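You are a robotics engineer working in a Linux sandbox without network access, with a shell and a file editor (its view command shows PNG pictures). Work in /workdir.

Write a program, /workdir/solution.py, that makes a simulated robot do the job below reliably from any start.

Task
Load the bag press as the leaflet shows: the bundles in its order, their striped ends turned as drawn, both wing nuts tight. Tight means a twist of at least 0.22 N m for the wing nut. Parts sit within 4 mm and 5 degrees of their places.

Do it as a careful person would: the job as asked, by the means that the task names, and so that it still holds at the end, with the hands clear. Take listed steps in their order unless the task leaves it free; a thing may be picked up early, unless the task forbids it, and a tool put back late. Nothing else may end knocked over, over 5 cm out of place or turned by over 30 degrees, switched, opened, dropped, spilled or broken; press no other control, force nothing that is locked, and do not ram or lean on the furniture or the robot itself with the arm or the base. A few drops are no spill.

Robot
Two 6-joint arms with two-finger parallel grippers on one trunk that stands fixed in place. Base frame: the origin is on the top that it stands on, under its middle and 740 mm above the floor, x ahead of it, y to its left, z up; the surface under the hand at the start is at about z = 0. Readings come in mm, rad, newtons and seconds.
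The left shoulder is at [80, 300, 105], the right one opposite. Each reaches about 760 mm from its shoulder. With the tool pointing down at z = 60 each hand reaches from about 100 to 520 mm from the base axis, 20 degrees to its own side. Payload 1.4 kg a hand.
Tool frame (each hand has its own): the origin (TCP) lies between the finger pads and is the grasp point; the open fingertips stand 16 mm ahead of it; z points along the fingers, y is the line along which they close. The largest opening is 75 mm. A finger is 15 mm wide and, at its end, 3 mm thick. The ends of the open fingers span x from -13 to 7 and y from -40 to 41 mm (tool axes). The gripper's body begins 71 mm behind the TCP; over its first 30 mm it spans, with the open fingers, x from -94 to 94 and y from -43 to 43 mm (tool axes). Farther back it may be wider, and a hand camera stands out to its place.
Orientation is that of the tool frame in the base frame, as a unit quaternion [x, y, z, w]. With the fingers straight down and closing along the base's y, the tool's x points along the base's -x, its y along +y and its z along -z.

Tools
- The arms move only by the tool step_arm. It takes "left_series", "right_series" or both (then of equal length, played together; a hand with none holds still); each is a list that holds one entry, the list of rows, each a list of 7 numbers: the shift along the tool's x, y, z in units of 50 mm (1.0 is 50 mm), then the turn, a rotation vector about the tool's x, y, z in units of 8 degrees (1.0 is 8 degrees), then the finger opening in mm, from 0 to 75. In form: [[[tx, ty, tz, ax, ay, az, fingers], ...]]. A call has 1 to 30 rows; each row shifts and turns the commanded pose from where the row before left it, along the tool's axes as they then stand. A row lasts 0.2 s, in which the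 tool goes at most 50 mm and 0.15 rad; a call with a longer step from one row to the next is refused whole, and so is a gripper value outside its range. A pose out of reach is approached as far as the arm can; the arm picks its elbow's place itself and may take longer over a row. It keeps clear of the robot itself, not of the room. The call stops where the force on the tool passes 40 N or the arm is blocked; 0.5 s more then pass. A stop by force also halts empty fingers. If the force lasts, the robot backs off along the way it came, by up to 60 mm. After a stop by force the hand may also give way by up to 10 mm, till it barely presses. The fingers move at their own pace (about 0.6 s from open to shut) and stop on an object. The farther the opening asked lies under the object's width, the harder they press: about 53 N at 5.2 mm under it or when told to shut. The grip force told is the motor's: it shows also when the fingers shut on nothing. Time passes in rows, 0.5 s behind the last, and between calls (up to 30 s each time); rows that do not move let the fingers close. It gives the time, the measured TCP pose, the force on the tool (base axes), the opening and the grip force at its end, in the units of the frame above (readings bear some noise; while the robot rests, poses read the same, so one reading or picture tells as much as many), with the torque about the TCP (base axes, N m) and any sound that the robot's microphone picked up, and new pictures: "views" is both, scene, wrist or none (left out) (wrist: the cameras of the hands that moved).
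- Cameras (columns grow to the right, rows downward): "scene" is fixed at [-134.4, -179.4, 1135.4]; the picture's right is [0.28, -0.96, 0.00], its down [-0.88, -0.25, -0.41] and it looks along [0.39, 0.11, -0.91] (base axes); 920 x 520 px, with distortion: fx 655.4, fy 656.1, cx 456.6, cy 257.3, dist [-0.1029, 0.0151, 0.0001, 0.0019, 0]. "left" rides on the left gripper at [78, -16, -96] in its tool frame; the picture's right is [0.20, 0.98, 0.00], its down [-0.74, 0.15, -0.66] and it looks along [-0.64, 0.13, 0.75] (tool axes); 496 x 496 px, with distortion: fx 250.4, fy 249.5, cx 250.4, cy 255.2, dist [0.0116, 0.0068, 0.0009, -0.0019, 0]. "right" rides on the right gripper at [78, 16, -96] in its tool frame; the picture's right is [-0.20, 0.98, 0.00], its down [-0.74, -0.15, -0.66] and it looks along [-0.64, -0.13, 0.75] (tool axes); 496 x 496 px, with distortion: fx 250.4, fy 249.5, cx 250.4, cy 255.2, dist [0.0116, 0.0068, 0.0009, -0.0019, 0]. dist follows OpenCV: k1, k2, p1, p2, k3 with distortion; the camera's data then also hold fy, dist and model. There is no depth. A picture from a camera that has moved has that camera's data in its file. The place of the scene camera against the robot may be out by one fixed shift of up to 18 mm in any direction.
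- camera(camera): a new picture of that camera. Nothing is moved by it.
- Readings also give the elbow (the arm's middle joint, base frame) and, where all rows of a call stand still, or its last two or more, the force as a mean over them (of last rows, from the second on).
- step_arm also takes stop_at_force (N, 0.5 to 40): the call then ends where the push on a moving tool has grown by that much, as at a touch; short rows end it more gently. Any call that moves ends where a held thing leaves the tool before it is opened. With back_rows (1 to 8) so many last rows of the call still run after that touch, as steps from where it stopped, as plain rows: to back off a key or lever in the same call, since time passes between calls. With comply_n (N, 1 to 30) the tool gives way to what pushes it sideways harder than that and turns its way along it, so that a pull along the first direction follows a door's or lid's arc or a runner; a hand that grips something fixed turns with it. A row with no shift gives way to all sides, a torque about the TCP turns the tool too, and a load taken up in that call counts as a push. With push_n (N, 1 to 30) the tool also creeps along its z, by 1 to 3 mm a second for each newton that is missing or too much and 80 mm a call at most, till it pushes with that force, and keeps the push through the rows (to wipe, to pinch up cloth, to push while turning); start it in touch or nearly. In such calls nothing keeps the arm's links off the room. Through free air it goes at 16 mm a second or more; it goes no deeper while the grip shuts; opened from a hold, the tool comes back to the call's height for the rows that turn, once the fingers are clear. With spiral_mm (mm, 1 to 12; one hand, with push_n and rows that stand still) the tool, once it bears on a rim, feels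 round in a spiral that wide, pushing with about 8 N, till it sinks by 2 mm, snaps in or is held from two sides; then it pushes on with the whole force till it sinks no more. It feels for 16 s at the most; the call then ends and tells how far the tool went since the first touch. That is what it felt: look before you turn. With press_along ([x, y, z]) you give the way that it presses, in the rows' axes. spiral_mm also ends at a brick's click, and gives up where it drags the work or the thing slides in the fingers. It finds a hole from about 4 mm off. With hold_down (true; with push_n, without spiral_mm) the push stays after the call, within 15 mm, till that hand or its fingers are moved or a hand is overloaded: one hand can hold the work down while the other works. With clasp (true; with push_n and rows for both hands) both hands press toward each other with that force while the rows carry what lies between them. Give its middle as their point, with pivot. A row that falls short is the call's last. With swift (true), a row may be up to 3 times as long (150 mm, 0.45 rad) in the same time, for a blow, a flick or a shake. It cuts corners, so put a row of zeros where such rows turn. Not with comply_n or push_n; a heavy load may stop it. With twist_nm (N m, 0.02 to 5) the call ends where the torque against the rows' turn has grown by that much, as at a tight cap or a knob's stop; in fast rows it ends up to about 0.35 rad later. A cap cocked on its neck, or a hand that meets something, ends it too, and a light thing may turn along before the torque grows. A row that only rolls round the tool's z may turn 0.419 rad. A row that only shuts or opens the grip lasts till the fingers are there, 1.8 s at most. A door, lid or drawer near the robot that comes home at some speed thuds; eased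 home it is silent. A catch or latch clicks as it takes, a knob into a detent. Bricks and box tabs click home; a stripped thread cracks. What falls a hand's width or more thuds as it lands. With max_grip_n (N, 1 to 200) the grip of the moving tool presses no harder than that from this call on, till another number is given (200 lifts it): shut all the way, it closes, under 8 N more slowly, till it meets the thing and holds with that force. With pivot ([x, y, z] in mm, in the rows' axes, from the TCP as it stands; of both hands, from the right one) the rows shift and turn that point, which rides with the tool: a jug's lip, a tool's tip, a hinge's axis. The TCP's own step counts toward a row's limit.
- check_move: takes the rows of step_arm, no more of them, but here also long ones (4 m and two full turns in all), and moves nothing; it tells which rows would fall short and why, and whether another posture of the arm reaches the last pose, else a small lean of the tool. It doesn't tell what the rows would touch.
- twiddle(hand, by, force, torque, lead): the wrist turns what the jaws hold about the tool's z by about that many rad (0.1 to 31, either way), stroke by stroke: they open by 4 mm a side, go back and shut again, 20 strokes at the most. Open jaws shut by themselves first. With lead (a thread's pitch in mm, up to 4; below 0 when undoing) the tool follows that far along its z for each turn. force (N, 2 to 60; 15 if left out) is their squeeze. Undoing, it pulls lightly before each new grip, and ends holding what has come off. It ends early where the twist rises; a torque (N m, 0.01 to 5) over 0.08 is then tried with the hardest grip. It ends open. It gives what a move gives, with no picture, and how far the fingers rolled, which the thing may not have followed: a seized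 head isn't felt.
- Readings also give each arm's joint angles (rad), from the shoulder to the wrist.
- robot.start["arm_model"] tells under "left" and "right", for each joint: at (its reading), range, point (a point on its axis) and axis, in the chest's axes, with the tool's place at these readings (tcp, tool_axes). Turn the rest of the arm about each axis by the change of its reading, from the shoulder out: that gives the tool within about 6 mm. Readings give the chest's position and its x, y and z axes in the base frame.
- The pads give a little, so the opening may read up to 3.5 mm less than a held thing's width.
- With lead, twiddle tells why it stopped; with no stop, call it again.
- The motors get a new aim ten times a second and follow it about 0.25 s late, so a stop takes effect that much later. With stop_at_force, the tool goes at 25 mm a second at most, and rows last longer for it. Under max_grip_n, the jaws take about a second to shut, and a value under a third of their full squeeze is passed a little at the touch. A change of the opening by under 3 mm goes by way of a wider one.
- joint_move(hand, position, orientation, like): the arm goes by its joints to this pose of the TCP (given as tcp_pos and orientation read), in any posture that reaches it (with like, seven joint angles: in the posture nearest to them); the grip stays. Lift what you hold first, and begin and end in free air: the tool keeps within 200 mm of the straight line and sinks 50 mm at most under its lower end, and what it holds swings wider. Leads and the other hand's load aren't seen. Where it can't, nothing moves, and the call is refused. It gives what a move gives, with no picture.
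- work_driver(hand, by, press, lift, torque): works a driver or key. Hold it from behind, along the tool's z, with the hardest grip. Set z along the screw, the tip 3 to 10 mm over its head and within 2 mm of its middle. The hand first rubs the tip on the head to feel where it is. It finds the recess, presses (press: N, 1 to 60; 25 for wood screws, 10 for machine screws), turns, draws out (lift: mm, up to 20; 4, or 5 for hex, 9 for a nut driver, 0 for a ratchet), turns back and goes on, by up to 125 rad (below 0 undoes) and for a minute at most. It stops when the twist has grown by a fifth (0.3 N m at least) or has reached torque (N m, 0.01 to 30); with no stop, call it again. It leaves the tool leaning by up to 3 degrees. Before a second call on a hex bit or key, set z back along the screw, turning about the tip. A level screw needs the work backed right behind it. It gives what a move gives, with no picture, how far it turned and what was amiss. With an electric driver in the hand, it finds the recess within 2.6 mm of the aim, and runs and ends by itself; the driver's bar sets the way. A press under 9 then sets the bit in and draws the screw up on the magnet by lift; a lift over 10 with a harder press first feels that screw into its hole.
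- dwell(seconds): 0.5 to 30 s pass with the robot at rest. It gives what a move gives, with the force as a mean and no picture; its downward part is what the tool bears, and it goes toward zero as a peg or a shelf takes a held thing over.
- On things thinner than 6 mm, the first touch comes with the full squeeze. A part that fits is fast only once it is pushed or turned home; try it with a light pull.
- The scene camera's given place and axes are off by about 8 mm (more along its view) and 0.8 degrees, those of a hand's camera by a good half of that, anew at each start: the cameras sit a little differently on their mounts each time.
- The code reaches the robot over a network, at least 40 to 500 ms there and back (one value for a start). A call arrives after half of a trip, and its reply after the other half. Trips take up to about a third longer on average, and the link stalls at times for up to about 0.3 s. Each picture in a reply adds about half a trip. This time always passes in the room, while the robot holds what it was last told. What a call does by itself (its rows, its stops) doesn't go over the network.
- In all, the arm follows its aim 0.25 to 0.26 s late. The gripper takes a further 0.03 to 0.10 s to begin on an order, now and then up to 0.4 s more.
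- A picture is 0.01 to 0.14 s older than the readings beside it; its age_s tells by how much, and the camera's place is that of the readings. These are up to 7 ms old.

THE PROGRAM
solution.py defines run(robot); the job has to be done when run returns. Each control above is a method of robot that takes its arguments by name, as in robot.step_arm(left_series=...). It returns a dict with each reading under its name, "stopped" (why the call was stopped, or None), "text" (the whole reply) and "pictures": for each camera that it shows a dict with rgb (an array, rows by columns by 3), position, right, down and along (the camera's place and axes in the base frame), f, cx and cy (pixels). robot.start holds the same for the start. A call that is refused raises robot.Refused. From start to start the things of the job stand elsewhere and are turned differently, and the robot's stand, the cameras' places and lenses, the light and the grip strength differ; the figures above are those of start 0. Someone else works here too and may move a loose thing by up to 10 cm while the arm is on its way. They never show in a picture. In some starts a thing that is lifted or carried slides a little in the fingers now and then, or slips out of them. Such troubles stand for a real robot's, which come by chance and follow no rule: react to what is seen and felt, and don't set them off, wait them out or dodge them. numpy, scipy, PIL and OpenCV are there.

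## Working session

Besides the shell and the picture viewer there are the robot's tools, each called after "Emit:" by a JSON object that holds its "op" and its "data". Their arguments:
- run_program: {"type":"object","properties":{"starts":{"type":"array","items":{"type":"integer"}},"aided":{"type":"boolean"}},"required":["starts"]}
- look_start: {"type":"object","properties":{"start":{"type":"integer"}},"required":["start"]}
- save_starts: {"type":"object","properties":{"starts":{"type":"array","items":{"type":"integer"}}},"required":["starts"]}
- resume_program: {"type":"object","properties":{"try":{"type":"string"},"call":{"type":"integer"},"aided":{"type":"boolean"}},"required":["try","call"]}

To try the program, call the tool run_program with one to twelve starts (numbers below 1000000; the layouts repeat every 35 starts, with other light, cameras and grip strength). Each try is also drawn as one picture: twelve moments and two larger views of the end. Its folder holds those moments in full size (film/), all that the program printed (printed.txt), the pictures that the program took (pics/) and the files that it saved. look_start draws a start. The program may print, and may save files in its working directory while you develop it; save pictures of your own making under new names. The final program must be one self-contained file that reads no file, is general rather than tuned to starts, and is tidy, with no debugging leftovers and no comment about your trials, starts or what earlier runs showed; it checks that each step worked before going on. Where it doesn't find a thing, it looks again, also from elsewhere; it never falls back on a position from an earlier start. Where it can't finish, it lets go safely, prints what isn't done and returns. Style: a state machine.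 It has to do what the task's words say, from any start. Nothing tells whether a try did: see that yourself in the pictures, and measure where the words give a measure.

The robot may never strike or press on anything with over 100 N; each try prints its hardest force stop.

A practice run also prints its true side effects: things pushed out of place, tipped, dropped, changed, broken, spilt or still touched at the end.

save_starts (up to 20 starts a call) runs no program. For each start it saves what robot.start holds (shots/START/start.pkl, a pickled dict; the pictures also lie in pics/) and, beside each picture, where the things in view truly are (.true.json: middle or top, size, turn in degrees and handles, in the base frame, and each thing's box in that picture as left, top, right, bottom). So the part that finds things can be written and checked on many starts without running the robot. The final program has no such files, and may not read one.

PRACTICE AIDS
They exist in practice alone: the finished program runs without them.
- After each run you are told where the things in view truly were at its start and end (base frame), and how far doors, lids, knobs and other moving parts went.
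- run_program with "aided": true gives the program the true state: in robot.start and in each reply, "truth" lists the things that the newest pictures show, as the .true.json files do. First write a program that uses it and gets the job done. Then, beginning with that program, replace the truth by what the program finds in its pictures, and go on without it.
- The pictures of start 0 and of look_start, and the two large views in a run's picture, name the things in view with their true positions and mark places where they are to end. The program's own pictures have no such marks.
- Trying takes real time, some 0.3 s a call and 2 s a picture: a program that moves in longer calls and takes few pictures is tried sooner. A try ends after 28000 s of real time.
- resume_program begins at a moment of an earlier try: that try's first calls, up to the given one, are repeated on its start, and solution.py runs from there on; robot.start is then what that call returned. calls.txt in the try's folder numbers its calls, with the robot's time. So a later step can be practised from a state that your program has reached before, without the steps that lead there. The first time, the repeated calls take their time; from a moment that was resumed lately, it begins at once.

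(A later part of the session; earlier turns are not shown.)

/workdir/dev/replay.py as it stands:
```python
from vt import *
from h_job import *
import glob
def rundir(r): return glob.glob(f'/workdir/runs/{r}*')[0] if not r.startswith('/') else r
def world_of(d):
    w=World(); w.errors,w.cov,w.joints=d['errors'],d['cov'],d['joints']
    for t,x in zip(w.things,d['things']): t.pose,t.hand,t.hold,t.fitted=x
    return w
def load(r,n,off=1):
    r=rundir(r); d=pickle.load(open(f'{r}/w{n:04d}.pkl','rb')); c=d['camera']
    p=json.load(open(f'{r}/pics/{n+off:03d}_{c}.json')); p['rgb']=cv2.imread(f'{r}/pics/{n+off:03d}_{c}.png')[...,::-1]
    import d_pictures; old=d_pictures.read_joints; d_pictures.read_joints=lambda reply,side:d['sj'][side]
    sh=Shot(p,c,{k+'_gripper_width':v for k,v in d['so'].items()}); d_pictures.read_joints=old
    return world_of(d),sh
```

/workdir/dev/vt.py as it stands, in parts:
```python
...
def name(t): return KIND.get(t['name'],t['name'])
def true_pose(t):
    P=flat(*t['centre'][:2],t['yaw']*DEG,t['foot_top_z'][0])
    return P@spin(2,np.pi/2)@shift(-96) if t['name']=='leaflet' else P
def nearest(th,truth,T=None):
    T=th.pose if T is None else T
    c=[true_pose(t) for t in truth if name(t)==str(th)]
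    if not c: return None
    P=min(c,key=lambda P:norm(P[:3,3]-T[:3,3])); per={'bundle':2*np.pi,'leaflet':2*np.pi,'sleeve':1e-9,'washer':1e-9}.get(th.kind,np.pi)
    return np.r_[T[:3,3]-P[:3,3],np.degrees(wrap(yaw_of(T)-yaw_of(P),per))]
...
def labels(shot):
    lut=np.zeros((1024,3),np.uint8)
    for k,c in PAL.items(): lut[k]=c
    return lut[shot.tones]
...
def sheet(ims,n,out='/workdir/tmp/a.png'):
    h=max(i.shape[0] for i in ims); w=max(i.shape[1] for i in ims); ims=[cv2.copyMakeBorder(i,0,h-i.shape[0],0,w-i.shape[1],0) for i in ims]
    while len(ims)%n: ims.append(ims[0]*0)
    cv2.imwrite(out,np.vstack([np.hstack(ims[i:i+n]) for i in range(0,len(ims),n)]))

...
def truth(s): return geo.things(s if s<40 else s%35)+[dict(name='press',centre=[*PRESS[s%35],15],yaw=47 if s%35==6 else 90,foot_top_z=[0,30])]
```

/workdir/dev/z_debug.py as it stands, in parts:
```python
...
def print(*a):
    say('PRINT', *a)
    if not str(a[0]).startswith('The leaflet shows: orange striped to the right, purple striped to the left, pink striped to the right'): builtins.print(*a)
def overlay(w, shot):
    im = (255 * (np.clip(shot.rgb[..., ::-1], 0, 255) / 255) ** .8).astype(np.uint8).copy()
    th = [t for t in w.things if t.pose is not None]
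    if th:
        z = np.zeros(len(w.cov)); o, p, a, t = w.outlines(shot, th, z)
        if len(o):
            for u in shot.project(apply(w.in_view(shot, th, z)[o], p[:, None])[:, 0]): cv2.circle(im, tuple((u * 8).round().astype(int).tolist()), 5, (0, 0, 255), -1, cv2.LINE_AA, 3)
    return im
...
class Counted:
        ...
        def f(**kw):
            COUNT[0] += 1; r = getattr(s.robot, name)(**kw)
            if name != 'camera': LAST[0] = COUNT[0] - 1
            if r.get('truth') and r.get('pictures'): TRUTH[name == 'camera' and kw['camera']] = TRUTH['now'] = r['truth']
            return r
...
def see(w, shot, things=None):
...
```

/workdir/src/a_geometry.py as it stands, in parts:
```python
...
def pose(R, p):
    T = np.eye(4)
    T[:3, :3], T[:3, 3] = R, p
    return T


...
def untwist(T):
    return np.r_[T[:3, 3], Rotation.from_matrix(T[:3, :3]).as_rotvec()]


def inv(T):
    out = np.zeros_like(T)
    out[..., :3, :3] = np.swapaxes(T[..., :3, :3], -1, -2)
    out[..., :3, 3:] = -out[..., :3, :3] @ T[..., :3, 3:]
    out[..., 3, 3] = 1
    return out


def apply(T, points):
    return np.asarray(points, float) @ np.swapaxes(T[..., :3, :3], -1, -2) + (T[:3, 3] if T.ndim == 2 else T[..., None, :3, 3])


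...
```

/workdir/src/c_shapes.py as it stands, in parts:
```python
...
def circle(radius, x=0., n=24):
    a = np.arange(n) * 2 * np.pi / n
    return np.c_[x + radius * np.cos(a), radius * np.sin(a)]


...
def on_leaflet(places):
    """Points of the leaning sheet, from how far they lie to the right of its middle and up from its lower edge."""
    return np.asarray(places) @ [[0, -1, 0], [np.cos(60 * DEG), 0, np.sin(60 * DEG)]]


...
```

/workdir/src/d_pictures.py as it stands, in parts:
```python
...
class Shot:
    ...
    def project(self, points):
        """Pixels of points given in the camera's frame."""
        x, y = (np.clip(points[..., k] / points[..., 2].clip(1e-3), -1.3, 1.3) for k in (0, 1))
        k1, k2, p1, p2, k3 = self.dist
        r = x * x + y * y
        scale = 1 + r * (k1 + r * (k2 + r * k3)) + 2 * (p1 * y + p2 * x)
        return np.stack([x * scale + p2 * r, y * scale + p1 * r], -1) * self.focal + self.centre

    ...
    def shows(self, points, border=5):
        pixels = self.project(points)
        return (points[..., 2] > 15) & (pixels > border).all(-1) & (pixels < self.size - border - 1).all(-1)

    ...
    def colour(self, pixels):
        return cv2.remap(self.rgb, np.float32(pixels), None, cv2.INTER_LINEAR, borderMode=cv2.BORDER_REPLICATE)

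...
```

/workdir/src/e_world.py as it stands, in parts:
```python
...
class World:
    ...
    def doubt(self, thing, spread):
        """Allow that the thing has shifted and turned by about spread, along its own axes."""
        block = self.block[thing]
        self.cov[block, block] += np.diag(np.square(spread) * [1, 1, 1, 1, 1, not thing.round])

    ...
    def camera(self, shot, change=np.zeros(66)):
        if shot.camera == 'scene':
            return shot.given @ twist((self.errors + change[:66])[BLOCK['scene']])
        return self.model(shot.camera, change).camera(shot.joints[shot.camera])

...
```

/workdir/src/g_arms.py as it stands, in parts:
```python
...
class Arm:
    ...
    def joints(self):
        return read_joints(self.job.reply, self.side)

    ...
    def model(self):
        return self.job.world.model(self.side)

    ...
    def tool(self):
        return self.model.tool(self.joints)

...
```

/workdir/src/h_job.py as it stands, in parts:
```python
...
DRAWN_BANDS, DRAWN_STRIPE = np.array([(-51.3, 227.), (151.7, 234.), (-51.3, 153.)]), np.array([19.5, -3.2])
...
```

```bash
cd /workdir; for s in 0 1 2 3; do ls -l --time-style=+%T runs/029_start$s/{out.txt,film.png} | awk '{print $6,$7}'; ls runs/029_start$s/pics | grep -c png; ls -l --time-style=+%T runs/029_start$s/w00{05,09}.pkl | awk '{print $6,$7}'; done; cat runs/029_start0/printed.txt | tail -5; ls runs/029_start0 | grep -v "^[vws][0-9]"; sed -n '/^READ_LEAFLET/,/^NEXT_STEP/p' runs/029_start1/out.txt | cut -c1-170 | head -30
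```

```text
00:00:00 runs/029_start0/film.png
20:08:34 runs/029_start0/out.txt
232
19:34:16 runs/029_start0/w0005.pkl
19:34:27 runs/029_start0/w0009.pkl
00:00:00 runs/029_start1/film.png
19:50:45 runs/029_start1/out.txt
182
19:34:20 runs/029_start1/w0005.pkl
00:00:00 runs/029_start2/film.png
19:44:15 runs/029_start2/out.txt
98
00:00:00 runs/029_start3/film.png
19:48:10 runs/029_start3/out.txt
158
19:34:20 runs/029_start3/w0005.pkl
19:34:34 runs/029_start3/w0009.pkl
The leaflet shows: orange striped to the right, purple striped to the left, pink striped to the right
Setback in regrip: row 1 steps farther than a row can; nothing moved
The press is loaded and both nuts are tight.
t 1403.1 cpu 54
calls.txt
film
film.png
out.txt
pics
printed.txt
solution.py
READ_LEAFLET 15 t 37.0 cpu 5 
     . 16 l 19 at [574.9 151.6 275.1] lag [ 0.3 -3.6  0.1] F [ 6.1 -2.4  3.8] Mz -0.09 w 75.0 
   see 17 left 0 lea?(608,0.20,0.00) rea?(166,0.00,0.00) 
     . 18 l 5 at [455.  154.2 280.8] lag [-2.4 -2.  -2.6] F [ 3.1 -2.3  2.3] Mz -0.02 w 75.0 
   see 19 left 0 lea?(702,0.16,0.00) rea?(186,0.18,0.00) 
     . 20 l 16 at [170.3 527.5 278.2] lag [-1.4 -0.6  0.4] F [-0.3  0.1 -2.5] Mz 0.09 w 75.0 
     . 21 r 20 at [510.1 -78.5 300.2] lag [-2.  -0.8  0.7] F [1.1 0.8 1.6] Mz 0.04 w 75.0 
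PRINT Setback in read_leaflet: the arm fell short
RECOVER 21 t 52.7 cpu 5 
BEGIN 21 t 52.7 cpu 5 
     . 22 l 4 at [171.8 526.9 277.4] lag [ 0.  -1.2 -0.4] F [-1.1 -0.7 -2.5] Mz 0.0 w 75.0 
     . 23 r 22 at [ 167.3 -524.4  284.9] lag [ 1.1  2.  -1.2] F [ 0.   2.2 -3.9] Mz -0.03 w 75.0 
SURVEY 23 t 59.1 cpu 5 
   find ream 1 None
     . 25 l 17 at [184.6  27.6 250.2] lag [-2.7  2.1 -2.1] F [-1.3  1.2 -2.7] Mz -0.03 w 75.0 
   see 26 left 12 
     . 27 l 11 at [325.2 369.1 251.3] lag [ 2.3  0.  -1. ] F [-1.5 -1.5 -2.3] Mz 0.07 w 75.0 
   see 28 left 3 
     . 29 l 7 at [170.7 515.7 279. ] lag [ 1.4 -4.6  0.1] F [-0.1 -0.2 -1.2] Mz 0.02 w 75.0 
     . 30 r 11 at [ 276.7 -169.5  254.2] lag [-3.   0.7  1.1] F [-2.7 -1.3 -4.1] Mz 0.04 w 75.0 
   see 31 right 7 
     . 32 r 6 at [188.8 -26.7 251.4] lag [ 1.6 -1.3 -1.7] F [-1.5 -2.6 -1.7] Mz 0.03 w 75.0 
   see 33 right 12 
     . 34 r 11 at [ 322.3 -367.3  252.9] lag [-0.5  1.7 -0.2] F [ 0.4 -0.1 -1.1] Mz -0.01 w 75.0 
   see 35 right 3 
     . 36 r 7 at [ 172.5 -528.9  286.1] lag [-0.6 -1.1  2.7] F [ 0.  -0.3 -1.1] Mz 0.0 w 75.0 
READ_LEAFLET 36 t 80.8 cpu 9 
     . 37 l 15 at [487.8 212.8 318.7] lag [ 1.4 -2.1  1.5] F [ 0.  -0.3  2.6] Mz 0.05 w 75.0 
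   see 38 left 0 lea?(822,0.21,0.00) rea!(142,0.16,0.25) 
     . 39 l 15 at [172.5 522.9 280.6] lag [ 3.6  2.1 -1. ] F [1.1 1.4 2.1] Mz -0.03 w 75.0 ls: cannot access 'runs/029_start1/w0009.pkl': No such file or directory
ls: cannot access 'runs/029_start2/w0005.pkl': No such file or directory
ls: cannot access 'runs/029_start2/w0009.pkl': No such file or directory
```

View /workdir/runs/029_start0/film.png

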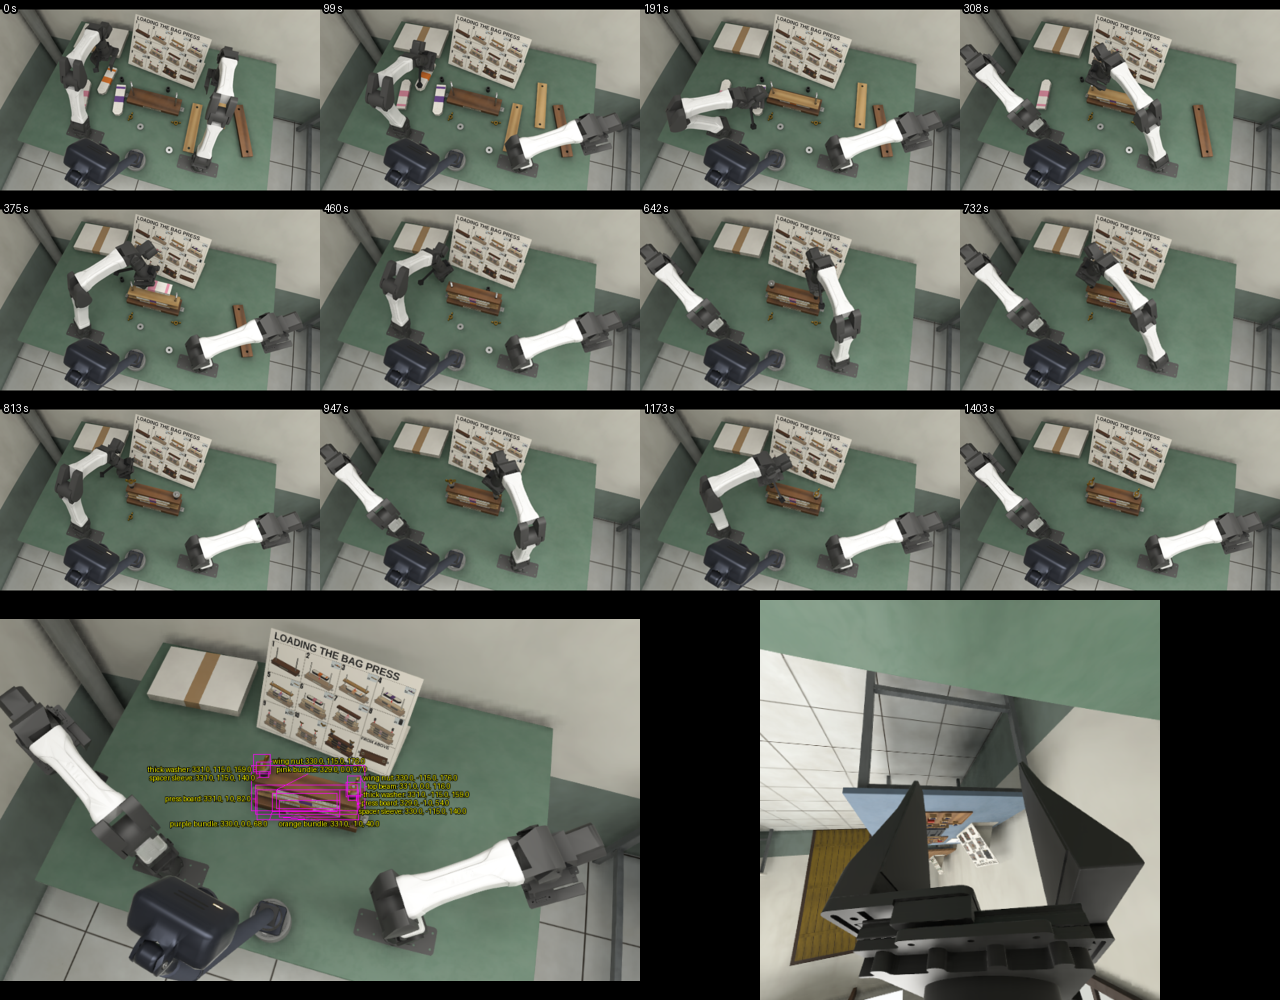

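```bash
cd /workdir; f() { awk -v n=$2 '/^NEXT_STEP/{k++} k>=n' runs/029_start$1/out.txt | cut -c1-175 | head -$3; }; f 1 9 42; echo ....; f 3 7 30
```

```text
NEXT_STEP 452 t 599.8 cpu 36 sleeve [333.4 -61.6 126.1] rel [115.4  -0.4 126.    0.   -0.  119.5] true [330.0, -65.0, 141.0] 64.0 0 126.0
PLAN 452 t 599.8 cpu 36 
APPROACH 452 t 599.8 cpu 36 washer [135.   42.8  -0. ] rel [   8.7 -197.5   -0.     0.    -0.   115.7] true [133.0, 41.0, 4.0] -72.0 0 0.0
   carry left True [ -0.9   2.5 -19.1  15.3 -10.7 108.6] [331.  168.8 156. ] roll -0
     . 453 r 16 at [ 170.  -530.4  284.9] lag [-3.1 -1.3  2.3] F [ 0.  -0.7  1.1] Mz -0.05 w 34.6 
     . 454 l 4 at [170.5 523.9 272.9] lag [ 2.2  0.5 -2.5] F [-1.7  1.  -1.3] Mz -0.02 w 46.4 
     . 455 l 23 at [134.1  47.3  76.5] lag [-0.5  2.   2.4] F [-1.8  2.6 -1.6] Mz 0.0 w 46.4 
   see 456 left 10 was(143,0.62,0.00) [-1.1 -0.4  0.  -0.  -0.   0. ] sd [0.4 0.5 0.  0.  0.  0. ]
DESCEND 456 t 611.0 cpu 37 washer [134.2  41.9  -0. ] rel [   9.6 -198.4   -0.     0.    -0.   115.7] true [133.0, 41.0, 4.0] -72.0 0 0.0
     . 457 l 4 at [134.   46.4  31.3] lag [-0.1  1.6  0.9] F [0.3 0.4 1. ] Mz 0.04 w 46.4 
   see 458 left 9 nut?(125,0.38,0.00) was?(154,0.36,0.00) [ 0.2 -0.4  0.  -0.  -0.   0. ] sd [0.4 0.5 0.  0.  0.  0. ]
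   find washer 2 None
   find washer 2 None
     . 461 l 4 at [134.5  47.7  73.6] lag [ 0.5  1.4 -2.8] F [-0.4  0.6 -2.7] Mz 0.03 w 46.4 
PLAN 461 t 614.7 cpu 37 
SEARCH 461 t 614.7 cpu 37 
     . 462 l 23 at [175.5 523.2 275.1] lag [ 7.  -0.6 -0.2] F [-1.5 -1.  -3.9] Mz -0.02 w 46.4 
   find washer 1 [134.9  42.9]
   find washer 1 [242.9 175.2]
PLAN 463 t 619.9 cpu 38 washer [242.9 175.2   0. ] rel [-122.4  -88.2    0.     0.     0.     9.5] true [242.0, 172.0, 4.0] -7.0 0 0.0
APPROACH 463 t 619.9 cpu 38 washer [242.9 175.2   0. ] rel [-122.4  -88.2    0.     0.     0.     9.5] true [242.0, 172.0, 4.0] -7.0 0 0.0
   carry left True [  1.3  -7.5 -18.6 -27.7 -33.  -76.1] [331.2 168.8 156. ] roll 0
     . 464 l 14 at [233.  179.5  75. ] lag [-2.3  4.3  1.5] F [-0.3  0.   2.7] Mz -0.05 w 46.4 
   see 465 left 11 was(150,0.78,0.00) [-0.1 -1.2  0.   0.  -0.   0. ] sd [0.4 0.3 0.  0.  0.  0. ]
DESCEND 465 t 624.2 cpu 38 washer [241.7 175.2   0. ] rel [-122.4  -89.4    0.     0.     0.     9.5] true [242.0, 172.0, 4.0] -7.0 0 0.0
     . 466 l 4 at [236.  175.7  29.7] lag [ 1.9  0.8 -0. ] F [-0.6  0.   2.5] Mz 0.01 w 46.4 
   see 467 left 6 lea?(48,0.27,0.00) rea?(297,0.37,0.00) nut?(631,0.26,0.07) was?(107,0.13,0.00) [ 1.6  3.8  0.   0.  -0.   0. ] sd [1.9 1.1 0.  0.  0.  0. ]
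   find washer 2 None
     . 470 l 4 at [237.2 173.7  72.5] lag [ 1.2 -1.9 -2.5] F [ 0.6 -1.6 -1.7] Mz 0.05 w 46.4 
PLAN 470 t 627.8 cpu 39 
APPROACH 470 t 627.8 cpu 39 washer [134.9  42.9   0. ] rel [   8.7 -197.7   -0.     0.     0.   105.9] true [133.0, 41.0, 4.0] -72.0 0 0.0
   carry left True [ -0.5   2.6 -19.1  13.9 -11.6  98.8] [331.2 168.8 156. ] roll -0
     . 471 l 13 at [135.5  47.9  71.3] lag [ 0.9  2.5 -2.8] F [-0.3  3.8 -1.1] Mz 0.02 w 46.4 
   see 472 left 11 was(144,0.57,0.00) [-0.7 -0.5  0.  -0.  -0.   0. ] sd [0.3 0.5 0.  0.  0.  0. ]
DESCEND 472 t 631.2 cpu 39 washer [134.5  42.2   0. ] rel [   9.3 -198.1   -0.     0.     0.   105.9] true [133.0, 41.0, 4.0] -72.0 0 0.0
     . 473 l 4 at [134.1  46.6  29.5] lag [ 0.2  1.9 -0.9] F [-0.2  0.6  1.7] Mz 0.02 w 46.4 
   see 474 left 9 nut?(117,0.36,0.00) was?(155,0.44,0.00) [-0.2 -0.4  0.   0.  -0.  -0. ] sd [0.3 0.5 0.  0.  0.  0. ]
   find washer 2 None
   find washer 2 None
     . 477 l 3 at [133.8  47.8  67.5] lag [-0.2  1.4 -3.8] F [ 0.  -0.1 -2.1] Mz 0.03 w 46.4 
PLAN 477 t 634.7 cpu 40 
SEARCH 477 t 634.7 cpu 40 
....
NEXT_STEP 298 t 381.4 cpu 25 beam [325.9  46.7 107.9] rel [ -0.9  -0.2 107.9  -0.1   0.  179. ] true [330.0, 51.0, 117.0] 90.0 0 108.0
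PLAN 298 t 381.4 cpu 25 
APPROACH 298 t 381.4 cpu 26 sleeve [240.1   8.1  -0. ] rel [ 39.  -85.4  -0.    0.   -0.  116. ] true [245.0, 11.0, 15.0] -144.0 0 0.0
   carry left True [  6.6   3.8 -28.8  10.4 -38.9  28.6] [327.8 160.7 126. ] roll 0
     . 299 r 21 at [ 162.1 -519.5  270.9] lag [ 1.9 -2.3 -2.6] F [ 0.6 -2.5  2.2] Mz 0.02 w 65.6 
     . 300 l 4 at [173.1 519.  274.9] lag [ 0.1  0.1 -1.8] F [ 0.3 -0.9 -0.8] Mz 0.0 w 34.3 
     . 301 l 24 at [232.8   7.   85.2] lag [ 0.3 -1.6  1.5] F [ 0.   3.1 -1.7] Mz -0.04 w 34.3 
   see 302 left 10 lea?(169,0.45,0.00) sle(203,0.60,0.00) [-0.5  0.2 -0.   0.  -0.   0. ] sd [0.3 0.4 0.  0.  0.  0. ]
DESCEND 302 t 394.7 cpu 26 sleeve [239.6   8.   -0. ] rel [ 39.  -85.9  -0.    0.   -0.  116. ] true [245.0, 11.0, 15.0] -144.0 0 0.0
     . 303 l 3 at [231.7   7.9  53.3] lag [-0.3 -0.7  1.6] F [0.  0.7 2.7] Mz -0.02 w 34.3 
   see 304 left 9 lea?(173,0.39,0.00) rea?(266,0.35,0.00) sle(200,0.59,0.00) [ 0.4 -0.   0.  -0.   0.   0. ] sd [0.4 0.4 0.  0.  0.  0. ]
     . 305 l 2 at [232.6   8.9  51.6] lag [ 0.1 -0.5  1.5] F [-0.1 -0.2  1.5] Mz 0.0 w 34.3 
     . 306 l 5 at [231.8   8.3  39.4] lag [-0.6 -1.   0.7] F [-0.4  0.   0.9] Mz -0.01 w 34.3 
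     . 307 l 4 at [232.5   8.2  31.3] lag [-0.2 -1.4  0.7] F [ 0.3 -0.8  1.3] Mz 0.01 w 34.3 
     . 308 l 2 at [233.5   9.2  29.1] lag [ 1.  -0.7  1.3] F [-0.7 -1.7  0.3] Mz -0.01 w 34.3 
   see 309 left 9 rea?(256,0.16,0.00) sle?(206,0.28,0.00) [-1.   0.6 -0.   0.   0.  -0. ] sd [1.3 0.7 0.  0.  0.  0. ]
   find sleeve 2 None
   find sleeve 2 None
     . 312 l 4 at [234.    6.7  85.4] lag [ 1.  -2.1 -0.2] F [-0.2 -0.3 -2. ] Mz 0.03 w 34.3 
PLAN 312 t 403.9 cpu 27 
SEARCH 312 t 403.9 cpu 27 
     . 313 l 24 at [173.8 520.8 275. ] lag [ 0.7  1.7 -1.6] F [-0.4 -0.2 -2. ] Mz 0.05 w 34.3 
   find sleeve 1 [239.9   7.9]
   find sleeve 1 None
PLAN 314 t 409.7 cpu 28 sleeve [239.9   7.9  -0. ] rel [ 39.1 -85.6  -0.   -0.   -0.  126.5] true [245.0, 11.0, 15.0] -144.0 0 0.0
APPROACH 314 t 409.7 cpu 29 sleeve [239.9   7.9  -0. ] rel [ 39.1 -85.6  -0.   -0.   -0.  126.5] true [245.0, 11.0, 15.0] -144.0 0 0.0
   carry left True [  5.8   4.9 -28.8  13.9 -38.1  38.1] [327.8 160.7 126. ] roll 0
     . 315 l 24 at [232.7   4.9  88.5] lag [ 0.4 -3.5  4.8] F [0.4 0.9 0.5] Mz -0.02 w 34.3 
   see 316 left 11 sle(204,0.60,0.00) [-0.3  0.1 -0.   0.  -0.  -0. ] sd [0.3 0.4 0.  0.  0.  0. ]
DESCEND 316 t 416.5 cpu 29 sleeve [239.6   7.8  -0. ] rel [ 39.2 -85.9   0.   -0.   -0.  126.5] true [245.0, 11.0, 15.0] -144.0 0 0.0
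```

```bash
cd /workdir; f() { awk -v n=$2 '/^NEXT_STEP/{k++} k>=n' runs/029_start$1/out.txt | cut -c1-175 | head -$3; }; f 2 4 26
```

```text
NEXT_STEP 187 t 290.9 cpu 17 purple bundle [329.8   1.2  58.6] rel [   0.1   -0.2   58.6   -0.    -0.  -178.6] true [330.0, -1.0, 69.0] 90.0 0 59.0
PLAN 187 t 290.9 cpu 17 
APPROACH 187 t 290.9 cpu 18 board [ 450.2 -295.1   -0. ] rel [294.6 124.4  -0.   -0.    0.  -82.6] true [455.0, -294.0, 5.0] 7.0 0 0.0
   carry right True [  54.8    0.   -19.4  -43.3   -0.  -173.8] [329.9   1.3  79. ] roll 0
     . 188 l 22 at [174.4 530.5 276.1] lag [1.4 1.3 0.2] F [0.1 2.4 2.3] Mz -0.01 w 64.1 
     . 189 r 4 at [ 169.8 -509.1  284.6] lag [-0.4  0.7 -0.8] F [1.2 0.1 0.3] Mz 0.01 w 65.9 
     . 190 r 15 at [ 505.1 -289.4   77.5] lag [ 0.4 -0.2  3.1] F [-1.4  0.5  1.1] Mz -0.03 w 65.9 
   see 191 right 1 boa(436,0.85,0.00) lea!(264,0.23,0.27) [-0.2 -0.1  0.   0.   0.  -0. ] sd [2.  0.8 0.  0.  0.  0.2]
   see 192 scene 12 boa(31,1.00,0.00) rea?(528,0.39,0.00) [-0.1  0.5  0.  -0.  -0.   0. ] sd [2.  0.7 0.  0.  0.  0.2]
DESCEND 192 t 303.4 cpu 18 board [ 450.6 -295.4   -0. ] rel [295.2 123.8  -0.   -0.    0.  -82.7] true [455.0, -294.0, 5.0] 7.0 0 0.0
     . 193 r 4 at [ 506.5 -289.6   36.6] lag [ 1.4 -0.2  4.8] F [0.8 0.4 1.9] Mz 0.02 w 65.9 
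   see 194 right 1 boa(410,1.00,0.00) lea!(156,0.38,0.23) [-9.1 -1.3 -0.  -0.   0.   0.2] sd [2.  0.7 0.  0.  0.  0.2]
     . 195 r 4 at [ 505.4 -290.8   79.3] lag [ 2.7 -1.   1.3] F [-0.9  0.  -2.9] Mz -0.01 w 65.9 
PLAN 195 t 308.4 cpu 18 board [ 459.5 -293.1   -0. ] rel [292.9 132.3  -0.   -0.    0.  -82.5] true [455.0, -294.0, 5.0] 7.0 0 0.0
APPROACH 195 t 308.4 cpu 19 board [ 459.5 -293.1   -0. ] rel [292.9 132.3  -0.   -0.    0.  -82.5] true [455.0, -294.0, 5.0] 7.0 0 0.0
   carry right True [  54.8    0.   -19.4  -43.3   -0.  -173.8] [330.6   1.3  79. ] roll 0
     . 196 r 2 at [ 516.5 -287.3   78.4] lag [ 2.6 -0.3  4. ] F [-4.9 -0.9 -0.5] Mz 0.02 w 65.9 
   see 197 right 1 boa(438,1.00,0.00) lea!(228,0.26,0.26) [-0.3 -0.2  0.  -0.   0.  -0. ] sd [1.7 0.8 0.  0.  0.  0.2]
   see 198 scene 12 boa(28,1.00,0.00) rea?(528,0.38,0.00) [-0.2  0.7  0.  -0.   0.   0. ] sd [1.7 0.7 0.  0.  0.  0.2]
DESCEND 198 t 310.2 cpu 19 board [ 460.1 -293.5   -0. ] rel [293.4 132.7  -0.   -0.    0.  -82.5] true [455.0, -294.0, 5.0] 7.0 0 0.0
     . 199 r 4 at [ 515.9 -287.5   36.8] lag [ 1.3 -0.3  5.1] F [-1.1  0.3  1.9] Mz 0.05 w 65.9 
   see 200 right 1 boa(469,0.98,0.00) lea!(144,0.50,0.25) [-0.4  0.1  0.   0.   0.  -0.1] sd [2.  0.7 0.  0.  0.  0.2]
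     . 201 r 2 at [ 515.3 -287.8   30.3] lag [ 1.  -0.7  3.4] F [-0.1  0.2  1.6] Mz 0.0 w 65.9 
     . 202 r 2 at [ 516.6 -287.5   31.7] lag [ 2.6 -0.7  3.6] F [-3.6 -1.1  0.4] Mz -0.02 w 65.9 
     . 203 r 2 at [ 514.2 -287.    29.4] lag [ 1.8 -0.2  1.5] F [ 2.8 -0.5  0.1] Mz 0.01 w 65.9 
     . 204 r 2 at [ 514.5 -287.3   30.7] lag [ 1.2 -0.1  0.7] F [ 3.6 -1.1  0. ] Mz 0.02 w 65.9 
```

```bash
cd /workdir; sed -n '/^     \. 204/,/^APPROACH/p' runs/029_start2/out.txt | cut -c1-150 | head -14; python - <<'E'
import cv2, numpy as np
ims=[cv2.imread(f'/workdir/runs/029_start{s}/v{n:04d}.jpg') for s,n in ((1,458),(1,467),(3,304),(3,309),(2,191),(2,194))]
cv2.imwrite('/workdir/tmp/a.png', np.vstack([np.hstack(ims[:3]),np.hstack(ims[3:])]))
E
```

```text
     . 204 r 2 at [ 514.5 -287.3   30.7] lag [ 1.2 -0.1  0.7] F [ 3.6 -1.1  0. ] Mz 0.02 w 65.9 
     . 205 r 2 at [ 515.5 -288.3   32.4] lag [ 1.7 -0.9  1.7] F [-6.  -0.6 -0.6] Mz 0.01 w 65.9 
     . 206 r 2 at [ 514.5 -287.3   31.5] lag [ 1.2 -0.7  1.7] F [ 3.2 -0.4  1.2] Mz -0.02 w 65.9 
     . 207 r 3 at [ 514.9 -287.5   28.4] lag [ 1.3 -0.8  4.6] F [3.1 0.1 5.1] Mz 0.09 w 65.9 
     . 208 r 2 at [ 514.6 -287.2   27.3] lag [ 0.9 -0.5  8.2] F [-0.7  0.9 12.1] Mz 0.11 w 65.9 
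     . 209 r 3 at [ 514.3 -287.8   25.6] lag [ 0.5 -1.  12.3] F [-8.4 -0.8 19.6] Mz 0.11 w 65.9 
PRINT Setback in descend: the hand does not get down to the part
RECOVER 209 t 324.8 cpu 19 board [ 460.6 -293.6   -0. ] rel [293.4 133.2  -0.   -0.    0.  -82.6] true [455.0, -294.0, 5.0] 7.0 0 0.0
     . 210 r 6 at [ 516.4 -287.8   63.7] lag [ 3.1 -1.1 -6.8] F [ 0.4  0.6 -2.8] Mz -0.02 w 65.9 
SEARCH 210 t 326.9 cpu 19 
     . 211 r 15 at [ 169.7 -516.8  285.9] lag [-0.3 -1.  -1.6] F [ 2.2 -1.4  2.8] Mz 0.01 w 65.9 
   find board 1 [ 452.2 -295. ]
   find nut 1 [472.5 -19. ]
   find sleeve 1 None
```

View /workdir/tmp/a.png

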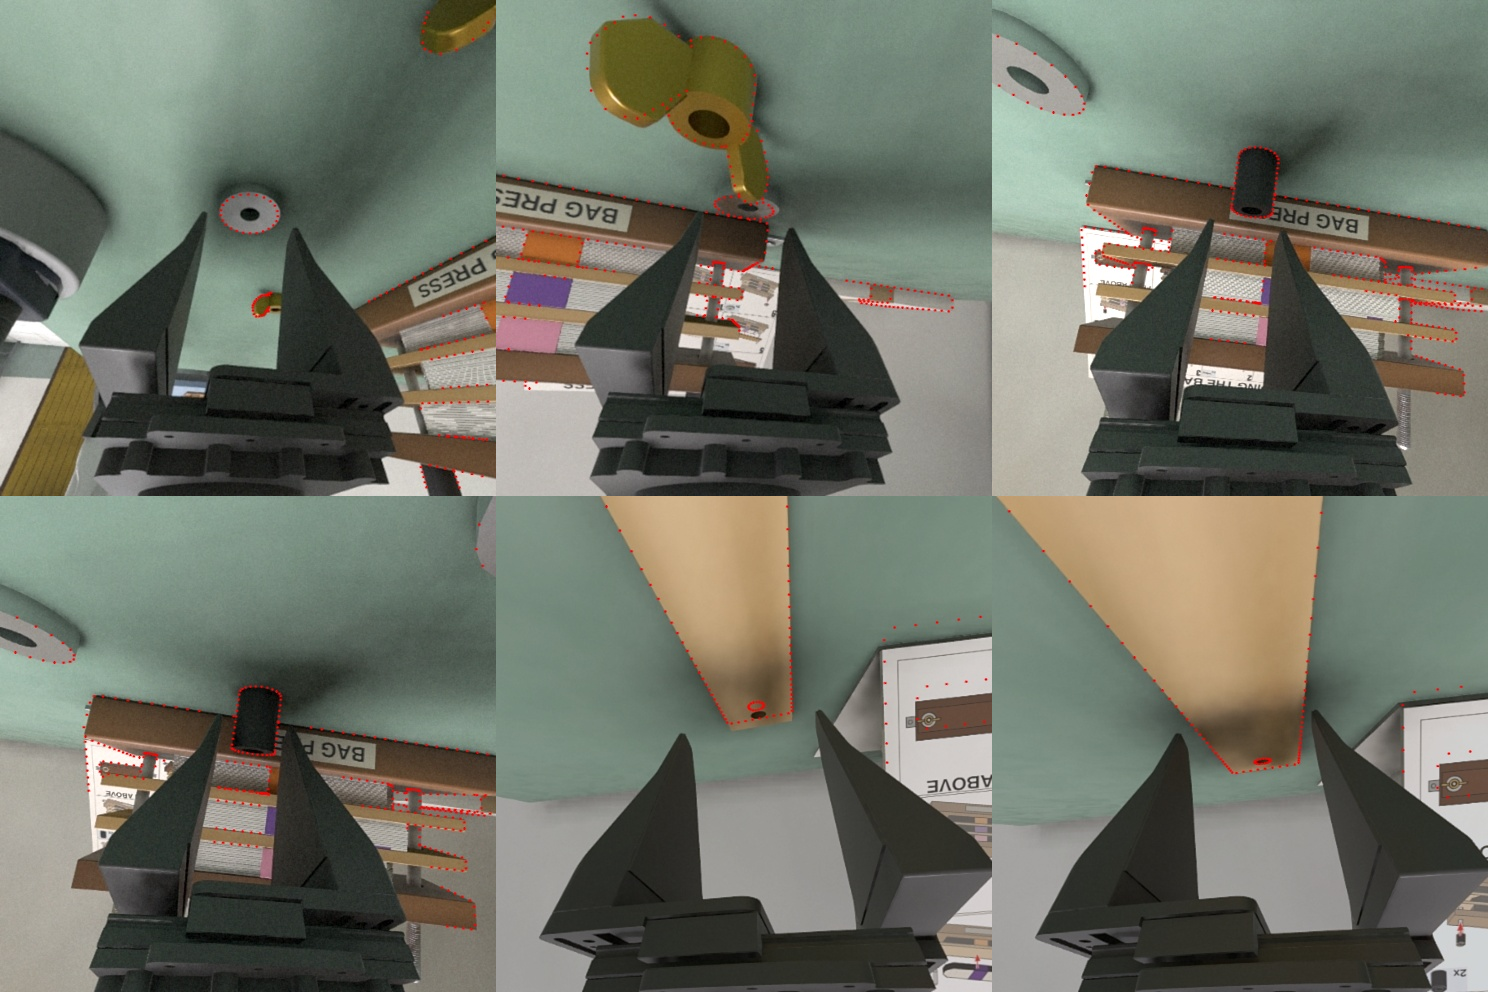

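```bash
cd /workdir; export OMP_NUM_THREADS=1; python - <<'E'
p='dev/replay.py'; s=open(p).read()
s=s.replace("""def load(r,n,off=1):
    r=rundir(r); d=pickle.load(open(f'{r}/w{n:04d}.pkl','rb')); c=d['camera']
    p=json.load(open(f'{r}/pics/{n+off:03d}_{c}.json')); p['rgb']=cv2.imread(f'{r}/pics/{n+off:03d}_{c}.png')[...,::-1]
""","""def picfile(r,n):
    cams=[int(l.split()[0]) for l in open(f'{r}/calls.txt') if l.split()[-1]=='camera']
    files=sorted((f for f in glob.glob(f'{r}/pics/*.png') if '/000_' not in f),key=lambda f:int(f.split('/')[-1].split('_')[0]))
    return files[len(files)-len(cams)+cams.index(n)]
def load(r,n):
    r=rundir(r); d=pickle.load(open(f'{r}/w{n:04d}.pkl','rb')); c=d['camera']; f=picfile(r,n); assert c in f,(c,f)
    p=json.load(open(f[:-3]+'json')); p['rgb']=cv2.imread(f)[...,::-1]
""")
open(p,'w').write(s)
E
cd dev; python - <<'E'
from replay import *
ims=[]
for r,n,(x,y) in (('029_start1',458,(250,212)),('029_start1',467,(250,205)),('029_start3',309,(258,222)),('029_start3',304,(262,180))):
    w,sh=load(r,n)
    for im in (overlay(w,sh,4)[4*(y-45):4*(y+45),4*(x-45):4*(x+45)],cv2.resize(labels(sh)[y-45:y+45,x-45:x+45],None,fx=4,fy=4,interpolation=0)): ims.append(im)
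sheet(ims,4)
for n in (191,194,200):
    w,sh=load('029_start2',n); T0=w.model('right').tool(sh.joints['right'])
    print(n,'errors',w.errors[30:60][6:18]*57.3, 'q',sh.joints['right'])
    print('  sd',np.sqrt(np.diag(w.cov))[36:48]*57.3)
    print('  leaflet',nearest(w.leaflet,truth(2)),'press',nearest(w.press,truth(2)), [nearest(t,truth(2)) for t in w.parts[3:6]])
E
sed -n '/^SURVEY/,/^NEXT_STEP/p' ../runs/029_start2/out.txt | grep -v "^     \." | cut -c1-150
```

```text
191 errors [-1.28  1.09 -2.15  3.74 -2.81  2.44  0.   -0.7  -1.83 -0.16 -0.9   0.  ] q [ 0.03  0.39  1.62  0.63 -0.01 -0.12]
  sd [0.14 0.59 1.26 0.75 0.16 0.37 0.   0.36 0.65 0.43 0.44 0.  ]
  leaflet [ 0.35 -0.84  0.08 -1.03] press [-0.06  1.25 -0.01 -0.79] [array([-4.76, -1.07, -0.04, -0.77]), array([111.11, 192.36,  49.78, -83.77]), array([-6.97,  0.34,  0.  , -0.63])]
194 errors [-1.21  1.48 -3.33  4.25 -2.69  2.38  0.   -0.36 -0.56 -1.16 -1.19  0.  ] q [ 0.04  0.43  1.74  0.47 -0.   -0.12]
  sd [0.14 0.57 1.19 0.71 0.15 0.37 0.   0.34 0.6  0.38 0.43 0.  ]
  leaflet [ 0.8  -0.47  0.07 -0.94] press [ 0.41  1.3  -0.01 -0.7 ] [array([-4.39, -1.4 , -0.04, -0.8 ]), array([111.57, 192.43,  49.81, -83.68]), array([-5.83,  0.4 ,  0.  , -0.57])]
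200 errors [-1.21  0.9  -1.3   2.99 -2.7   2.32  0.    0.12 -0.84 -1.38 -1.22  0.  ] q [ 0.04  0.48  1.67  0.5   0.   -0.12]
  sd [0.14 0.5  1.02 0.61 0.14 0.36 0.   0.3  0.55 0.37 0.41 0.  ]
  leaflet [ 1.09 -0.24  0.07 -0.88] press [ 0.7   1.34 -0.01 -0.64] [array([ 5.14,  0.48, -0.04, -0.56]), array([111.85, 192.49,  49.83, -83.62]), array([-5.11,  0.42,  0.  , -0.53])]
SURVEY 2 t 8.0 cpu 1 
   find ream 1 None
   find sleeve 1 None
   see 6 left 8 
   see 8 left 7 
   see 10 left 4 
   see 14 right 7 
   see 16 right 9 lea?(542,0.48,0.00) 
   see 18 right 2 lea?(140,0.17,0.00) 
   find sleeve 7 None
READ_LEAFLET 19 t 46.8 cpu 6 
   see 21 left 0 lea?(572,0.27,0.00) rea?(196,0.16,0.00) 
   see 24 right 0 lea?(360,0.23,0.00) 
   see 26 right 0 lea?(445,0.05,0.00) 
   see 28 right 0 lea?(419,0.17,0.00) 
   see 31 left 0 lea?(516,0.31,0.00) rea?(142,0.00,0.00) 
PRINT The leaflet shows: orange striped to the right, purple striped to the left, pink striped to the right
NEXT_STEP 31 t 79.3 cpu 7 <stdin>:10: RuntimeWarning: invalid value encountered in sqrt
```

View /workdir/tmp/a.png

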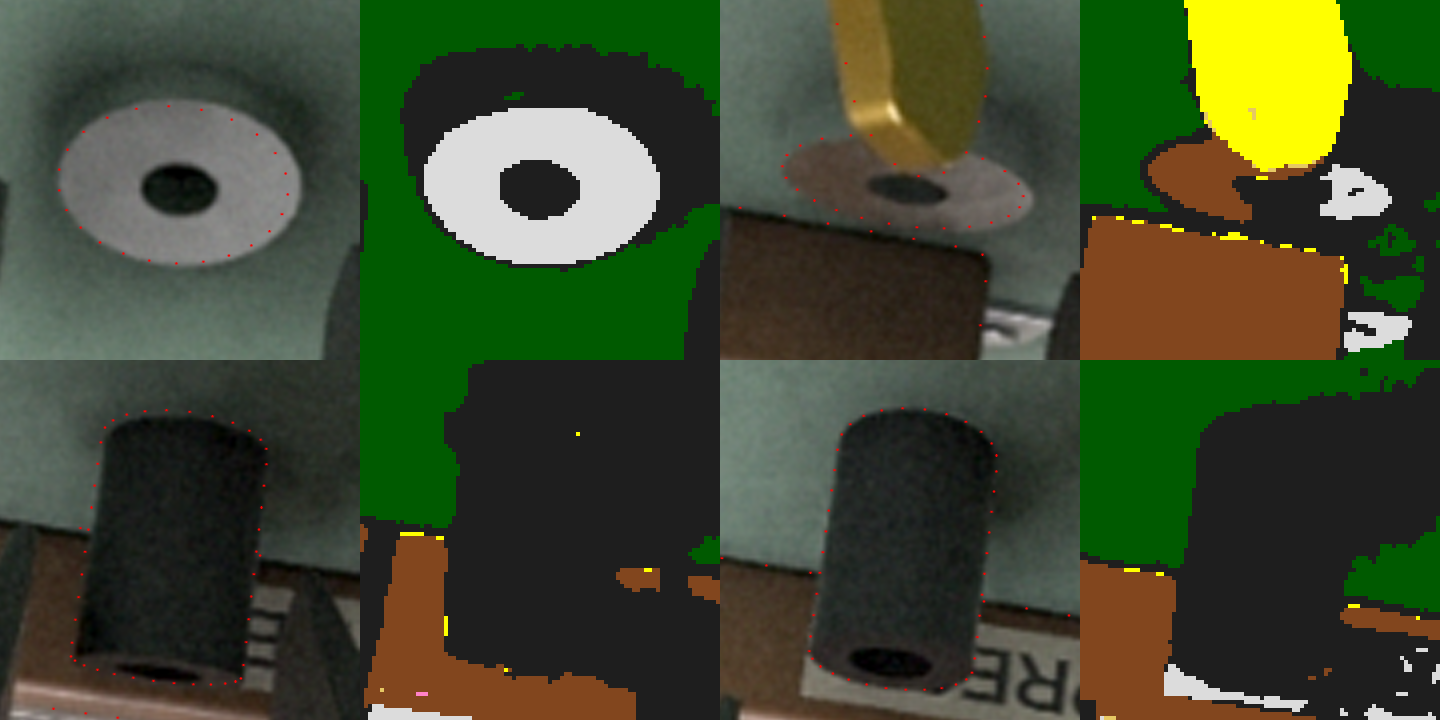

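```bash
cd /workdir/dev; export OMP_NUM_THREADS=1; python - <<'E'
from replay import *
import re
ims=[]
for r in ('029_start0','029_start2','029_start3'):
    t=open(rundir(r)+'/out.txt').read(); t=t[t.index('READ_LEAFLET'):t.index('NEXT_STEP')]
    for n in [int(x) for x in re.findall(r'see (\d+)',t)][:3]:
        w,sh=load(r,n); w.see(sh)
        u,v=np.meshgrid(np.arange(-230,231,1.),np.arange(325,-10,-1.))
        P=apply(inv(w.camera(sh))@w.leaflet.pose,on_leaflet(np.stack([u,v],-1)))
        im=(sh.colour(sh.project(P))*sh.shows(P,0)[...,None]).clip(0,255).astype(np.uint8)[...,::-1].copy()
        cv2.rectangle(im,(230-211,325-303),(230+211,325),(0,0,255),1)
        for b in DRAWN_BANDS: cv2.circle(im,(int(230+b[0]),int(325-b[1])),2,(0,255,0),-1)
        ims.append(im)
sheet(ims,3)
E
```

```text
(no output)
```

View /workdir/tmp/a.png

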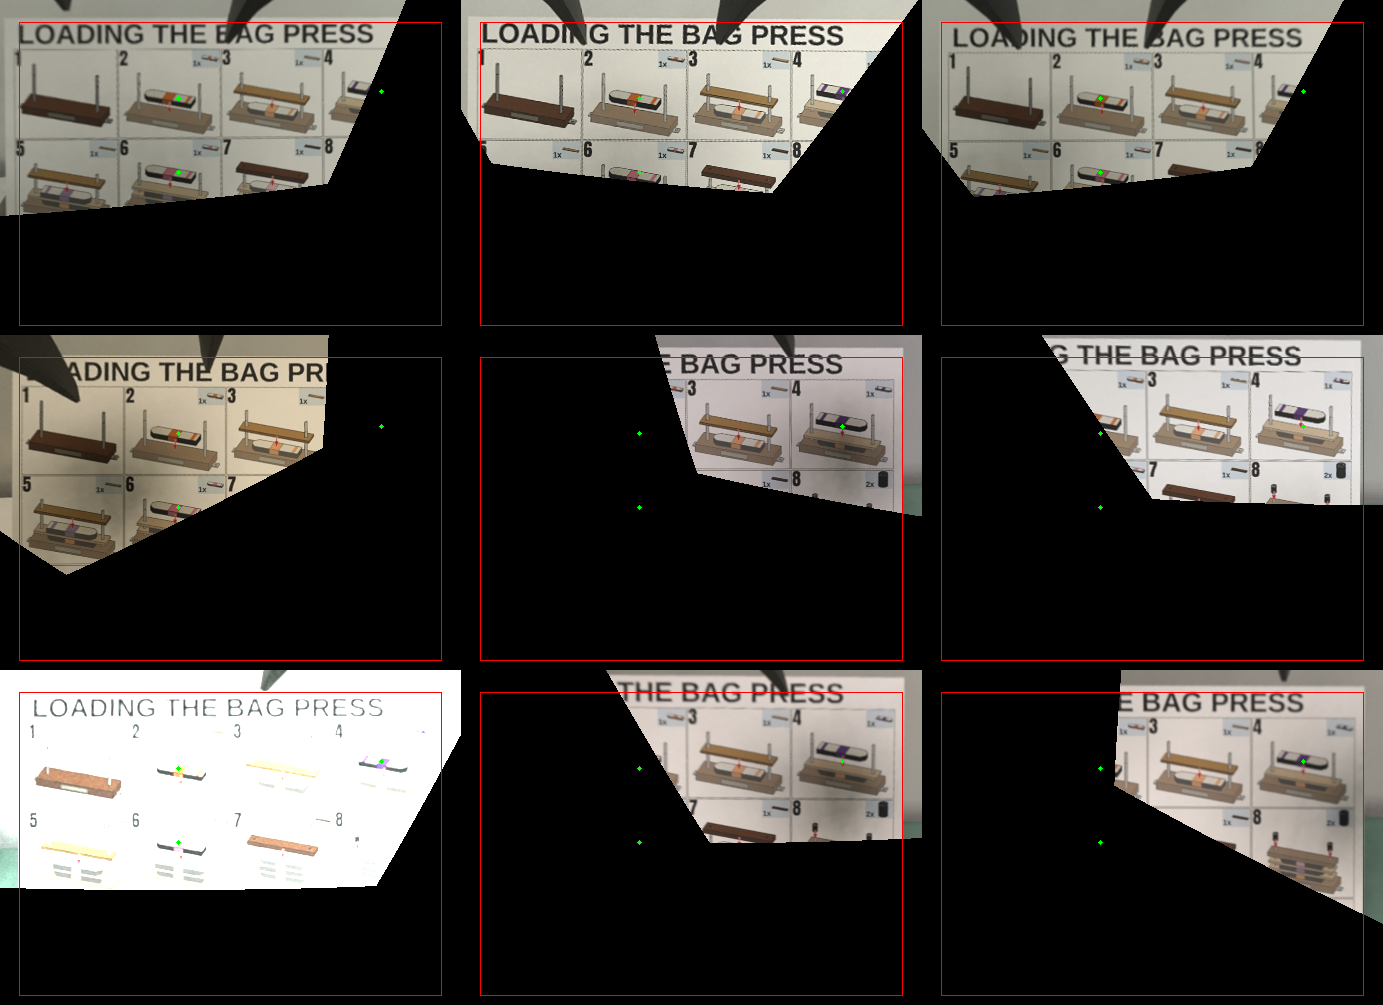

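```bash
cd /workdir/dev; export OMP_NUM_THREADS=1; python - <<'E'
from replay import *
ims=[]
for n in (191,194,200):
    w,sh=load('029_start2',n); T0=w.model('right').tool(sh.joints['right']); C0=w.camera(sh)
    w.cov[:]=0; w.cov[54:60,54:60]=np.diag([8,8,8,.04,.04,.04])**2
    b=w.parts[4] if w.parts[4].pose[2,3]<5 else w.parts[3]
    for t in truth(2):
        if name(t)=='board' and t['centre'][0]>400: b.pose=true_pose(t)
        if name(t)=='leaflet': w.leaflet.pose=true_pose(t)
    w.doubt(b,[.5,.5,0,0,0,.01]); w.doubt(w.leaflet,[.5,.5,0,0,0,.01])
    w.joints=dict(sh.joints)
    g=w.see(sh,[b,w.leaflet]); T=w.model('right').tool(sh.joints['right'])
    print(n,[(round(g[t].found,2),round(g[t].bare,2)) for t in (b,w.leaflet)],'prior',T0[:3,3],'free',T[:3,3],'rot',untwist(inv(T0)@T)[3:]*57.3)
    ims.append(overlay(w,sh))
sheet(ims,3)
E
grep -n "Setback" -B4 ../runs/029_start2/out.txt | grep "^[0-9]*-     \." | cut -c1-120 | awk 'NR%4==0'; grep "carry right\|^DESCEND" ../runs/029_start2/out.txt | tail -14 | cut -c1-110
```

```text
191 [(np.float64(1.0), np.float64(0.0)), (np.float64(0.7), np.float64(0.0))] prior [ 505.08 -289.36   77.45] free [ 498.31 -289.61   72.59] rot [ 1.17  0.6  -0.06]
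194 [(np.float64(0.98), np.float64(0.0)), (np.float64(0.75), np.float64(0.0))] prior [ 506.48 -289.59   36.59] free [ 498.51 -290.57   35.55] rot [ 1.94  0.38 -0.14]
200 [(np.float64(0.98), np.float64(0.0)), (np.float64(0.73), np.float64(0.0))] prior [ 515.91 -287.53   36.79] free [ 512.15 -287.78   35.71] rot [ 2.66  0.24 -0.33]
268-     . 209 r 3 at [ 514.3 -287.8   25.6] lag [ 0.5 -1.  12.3] F [-8.4 -0.8 19.6] Mz 0.11 w 65.9 
294-     . 226 r 3 at [ 512.1 -288.6   25.3] lag [-1.6 -0.7  7.6] F [-9.   0.  17.2] Mz 0.02 w 65.9 
319-     . 243 r 3 at [ 510.7 -290.    25.3] lag [-1.5 -1.4  8.2] F [-3.7 -0.7 18.4] Mz 0.11 w 65.9 
343-     . 259 r 3 at [ 509.5 -289.1   25.1] lag [-2.2 -1.6  5.7] F [-4.9 -0.4 19.3] Mz 0.05 w 65.9 
368-     . 276 r 3 at [ 508.7 -289.9   25. ] lag [-4.  -1.3  6.7] F [-4.8 -0.8 20.4] Mz -0.02 w 65.9 
393-     . 293 r 3 at [ 508.  -287.7   24.9] lag [-3.1 -0.4  6.8] F [-5.5 -1.  19.4] Mz 0.11 w 65.9 
418-     . 310 r 3 at [ 508.5 -289.    25.3] lag [-0.2 -0.3  7. ] F [-3.9  0.3 17.4] Mz 0.0 w 65.9 
   carry right True [  54.8    0.   -19.4  -43.3   -0.  -173.8] [330.6   1.3  79. ] roll 0
DESCEND 198 t 310.2 cpu 19 board [ 460.1 -293.5   -0. ] rel [293.4 132.7  -0.   -0.    0.  -82.5] true [455.0,
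   carry right True [  54.8    0.   -19.4  -43.3   -0.  -173.8] [330.7   1.4  79. ] roll 0
DESCEND 215 t 335.9 cpu 20 board [ 457.1 -294.3    0. ] rel [294.3 129.3   0.    0.    0.  -82.6] true [455.0,
   carry right True [  54.8    0.   -19.4  -43.3   -0.  -173.8] [330.9   1.4  79. ] roll 0
DESCEND 232 t 361.5 cpu 22 board [ 456.4 -295.     0. ] rel [295.1 128.5  -0.    0.    0.  -82.6] true [455.0,
   carry right True [  54.8    0.   -19.4  -43.3   -0.  -173.8] [331.    1.4  79. ] roll 0
DESCEND 249 t 387.4 cpu 23 board [ 455.8 -295.1    0. ] rel [295.2 127.8  -0.    0.    0.  -82.7] true [455.0,
   carry right True [  54.8    0.   -19.4  -43.3   -0.  -173.8] [331.    1.4  79. ] roll 0
DESCEND 265 t 411.9 cpu 24 board [ 455.3 -295.1    0. ] rel [295.2 127.2  -0.    0.    0.  -82.7] true [455.0,
   carry right True [  54.8    0.   -19.4  -43.3   -0.  -173.8] [331.1   1.4  79. ] roll 0
DESCEND 282 t 437.6 cpu 26 board [ 454.7 -295.    -0. ] rel [295.1 126.6  -0.   -0.    0.  -82.6] true [455.0,
   carry right True [-54.8   0.  -19.4   0.  -27.9   0. ] [331.1   1.4  79. ] roll -0
DESCEND 299 t 463.5 cpu 27 board [ 454.9 -295.     0. ] rel [295.2 126.7  -0.    0.    0.   96.4] true [455.0,
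```

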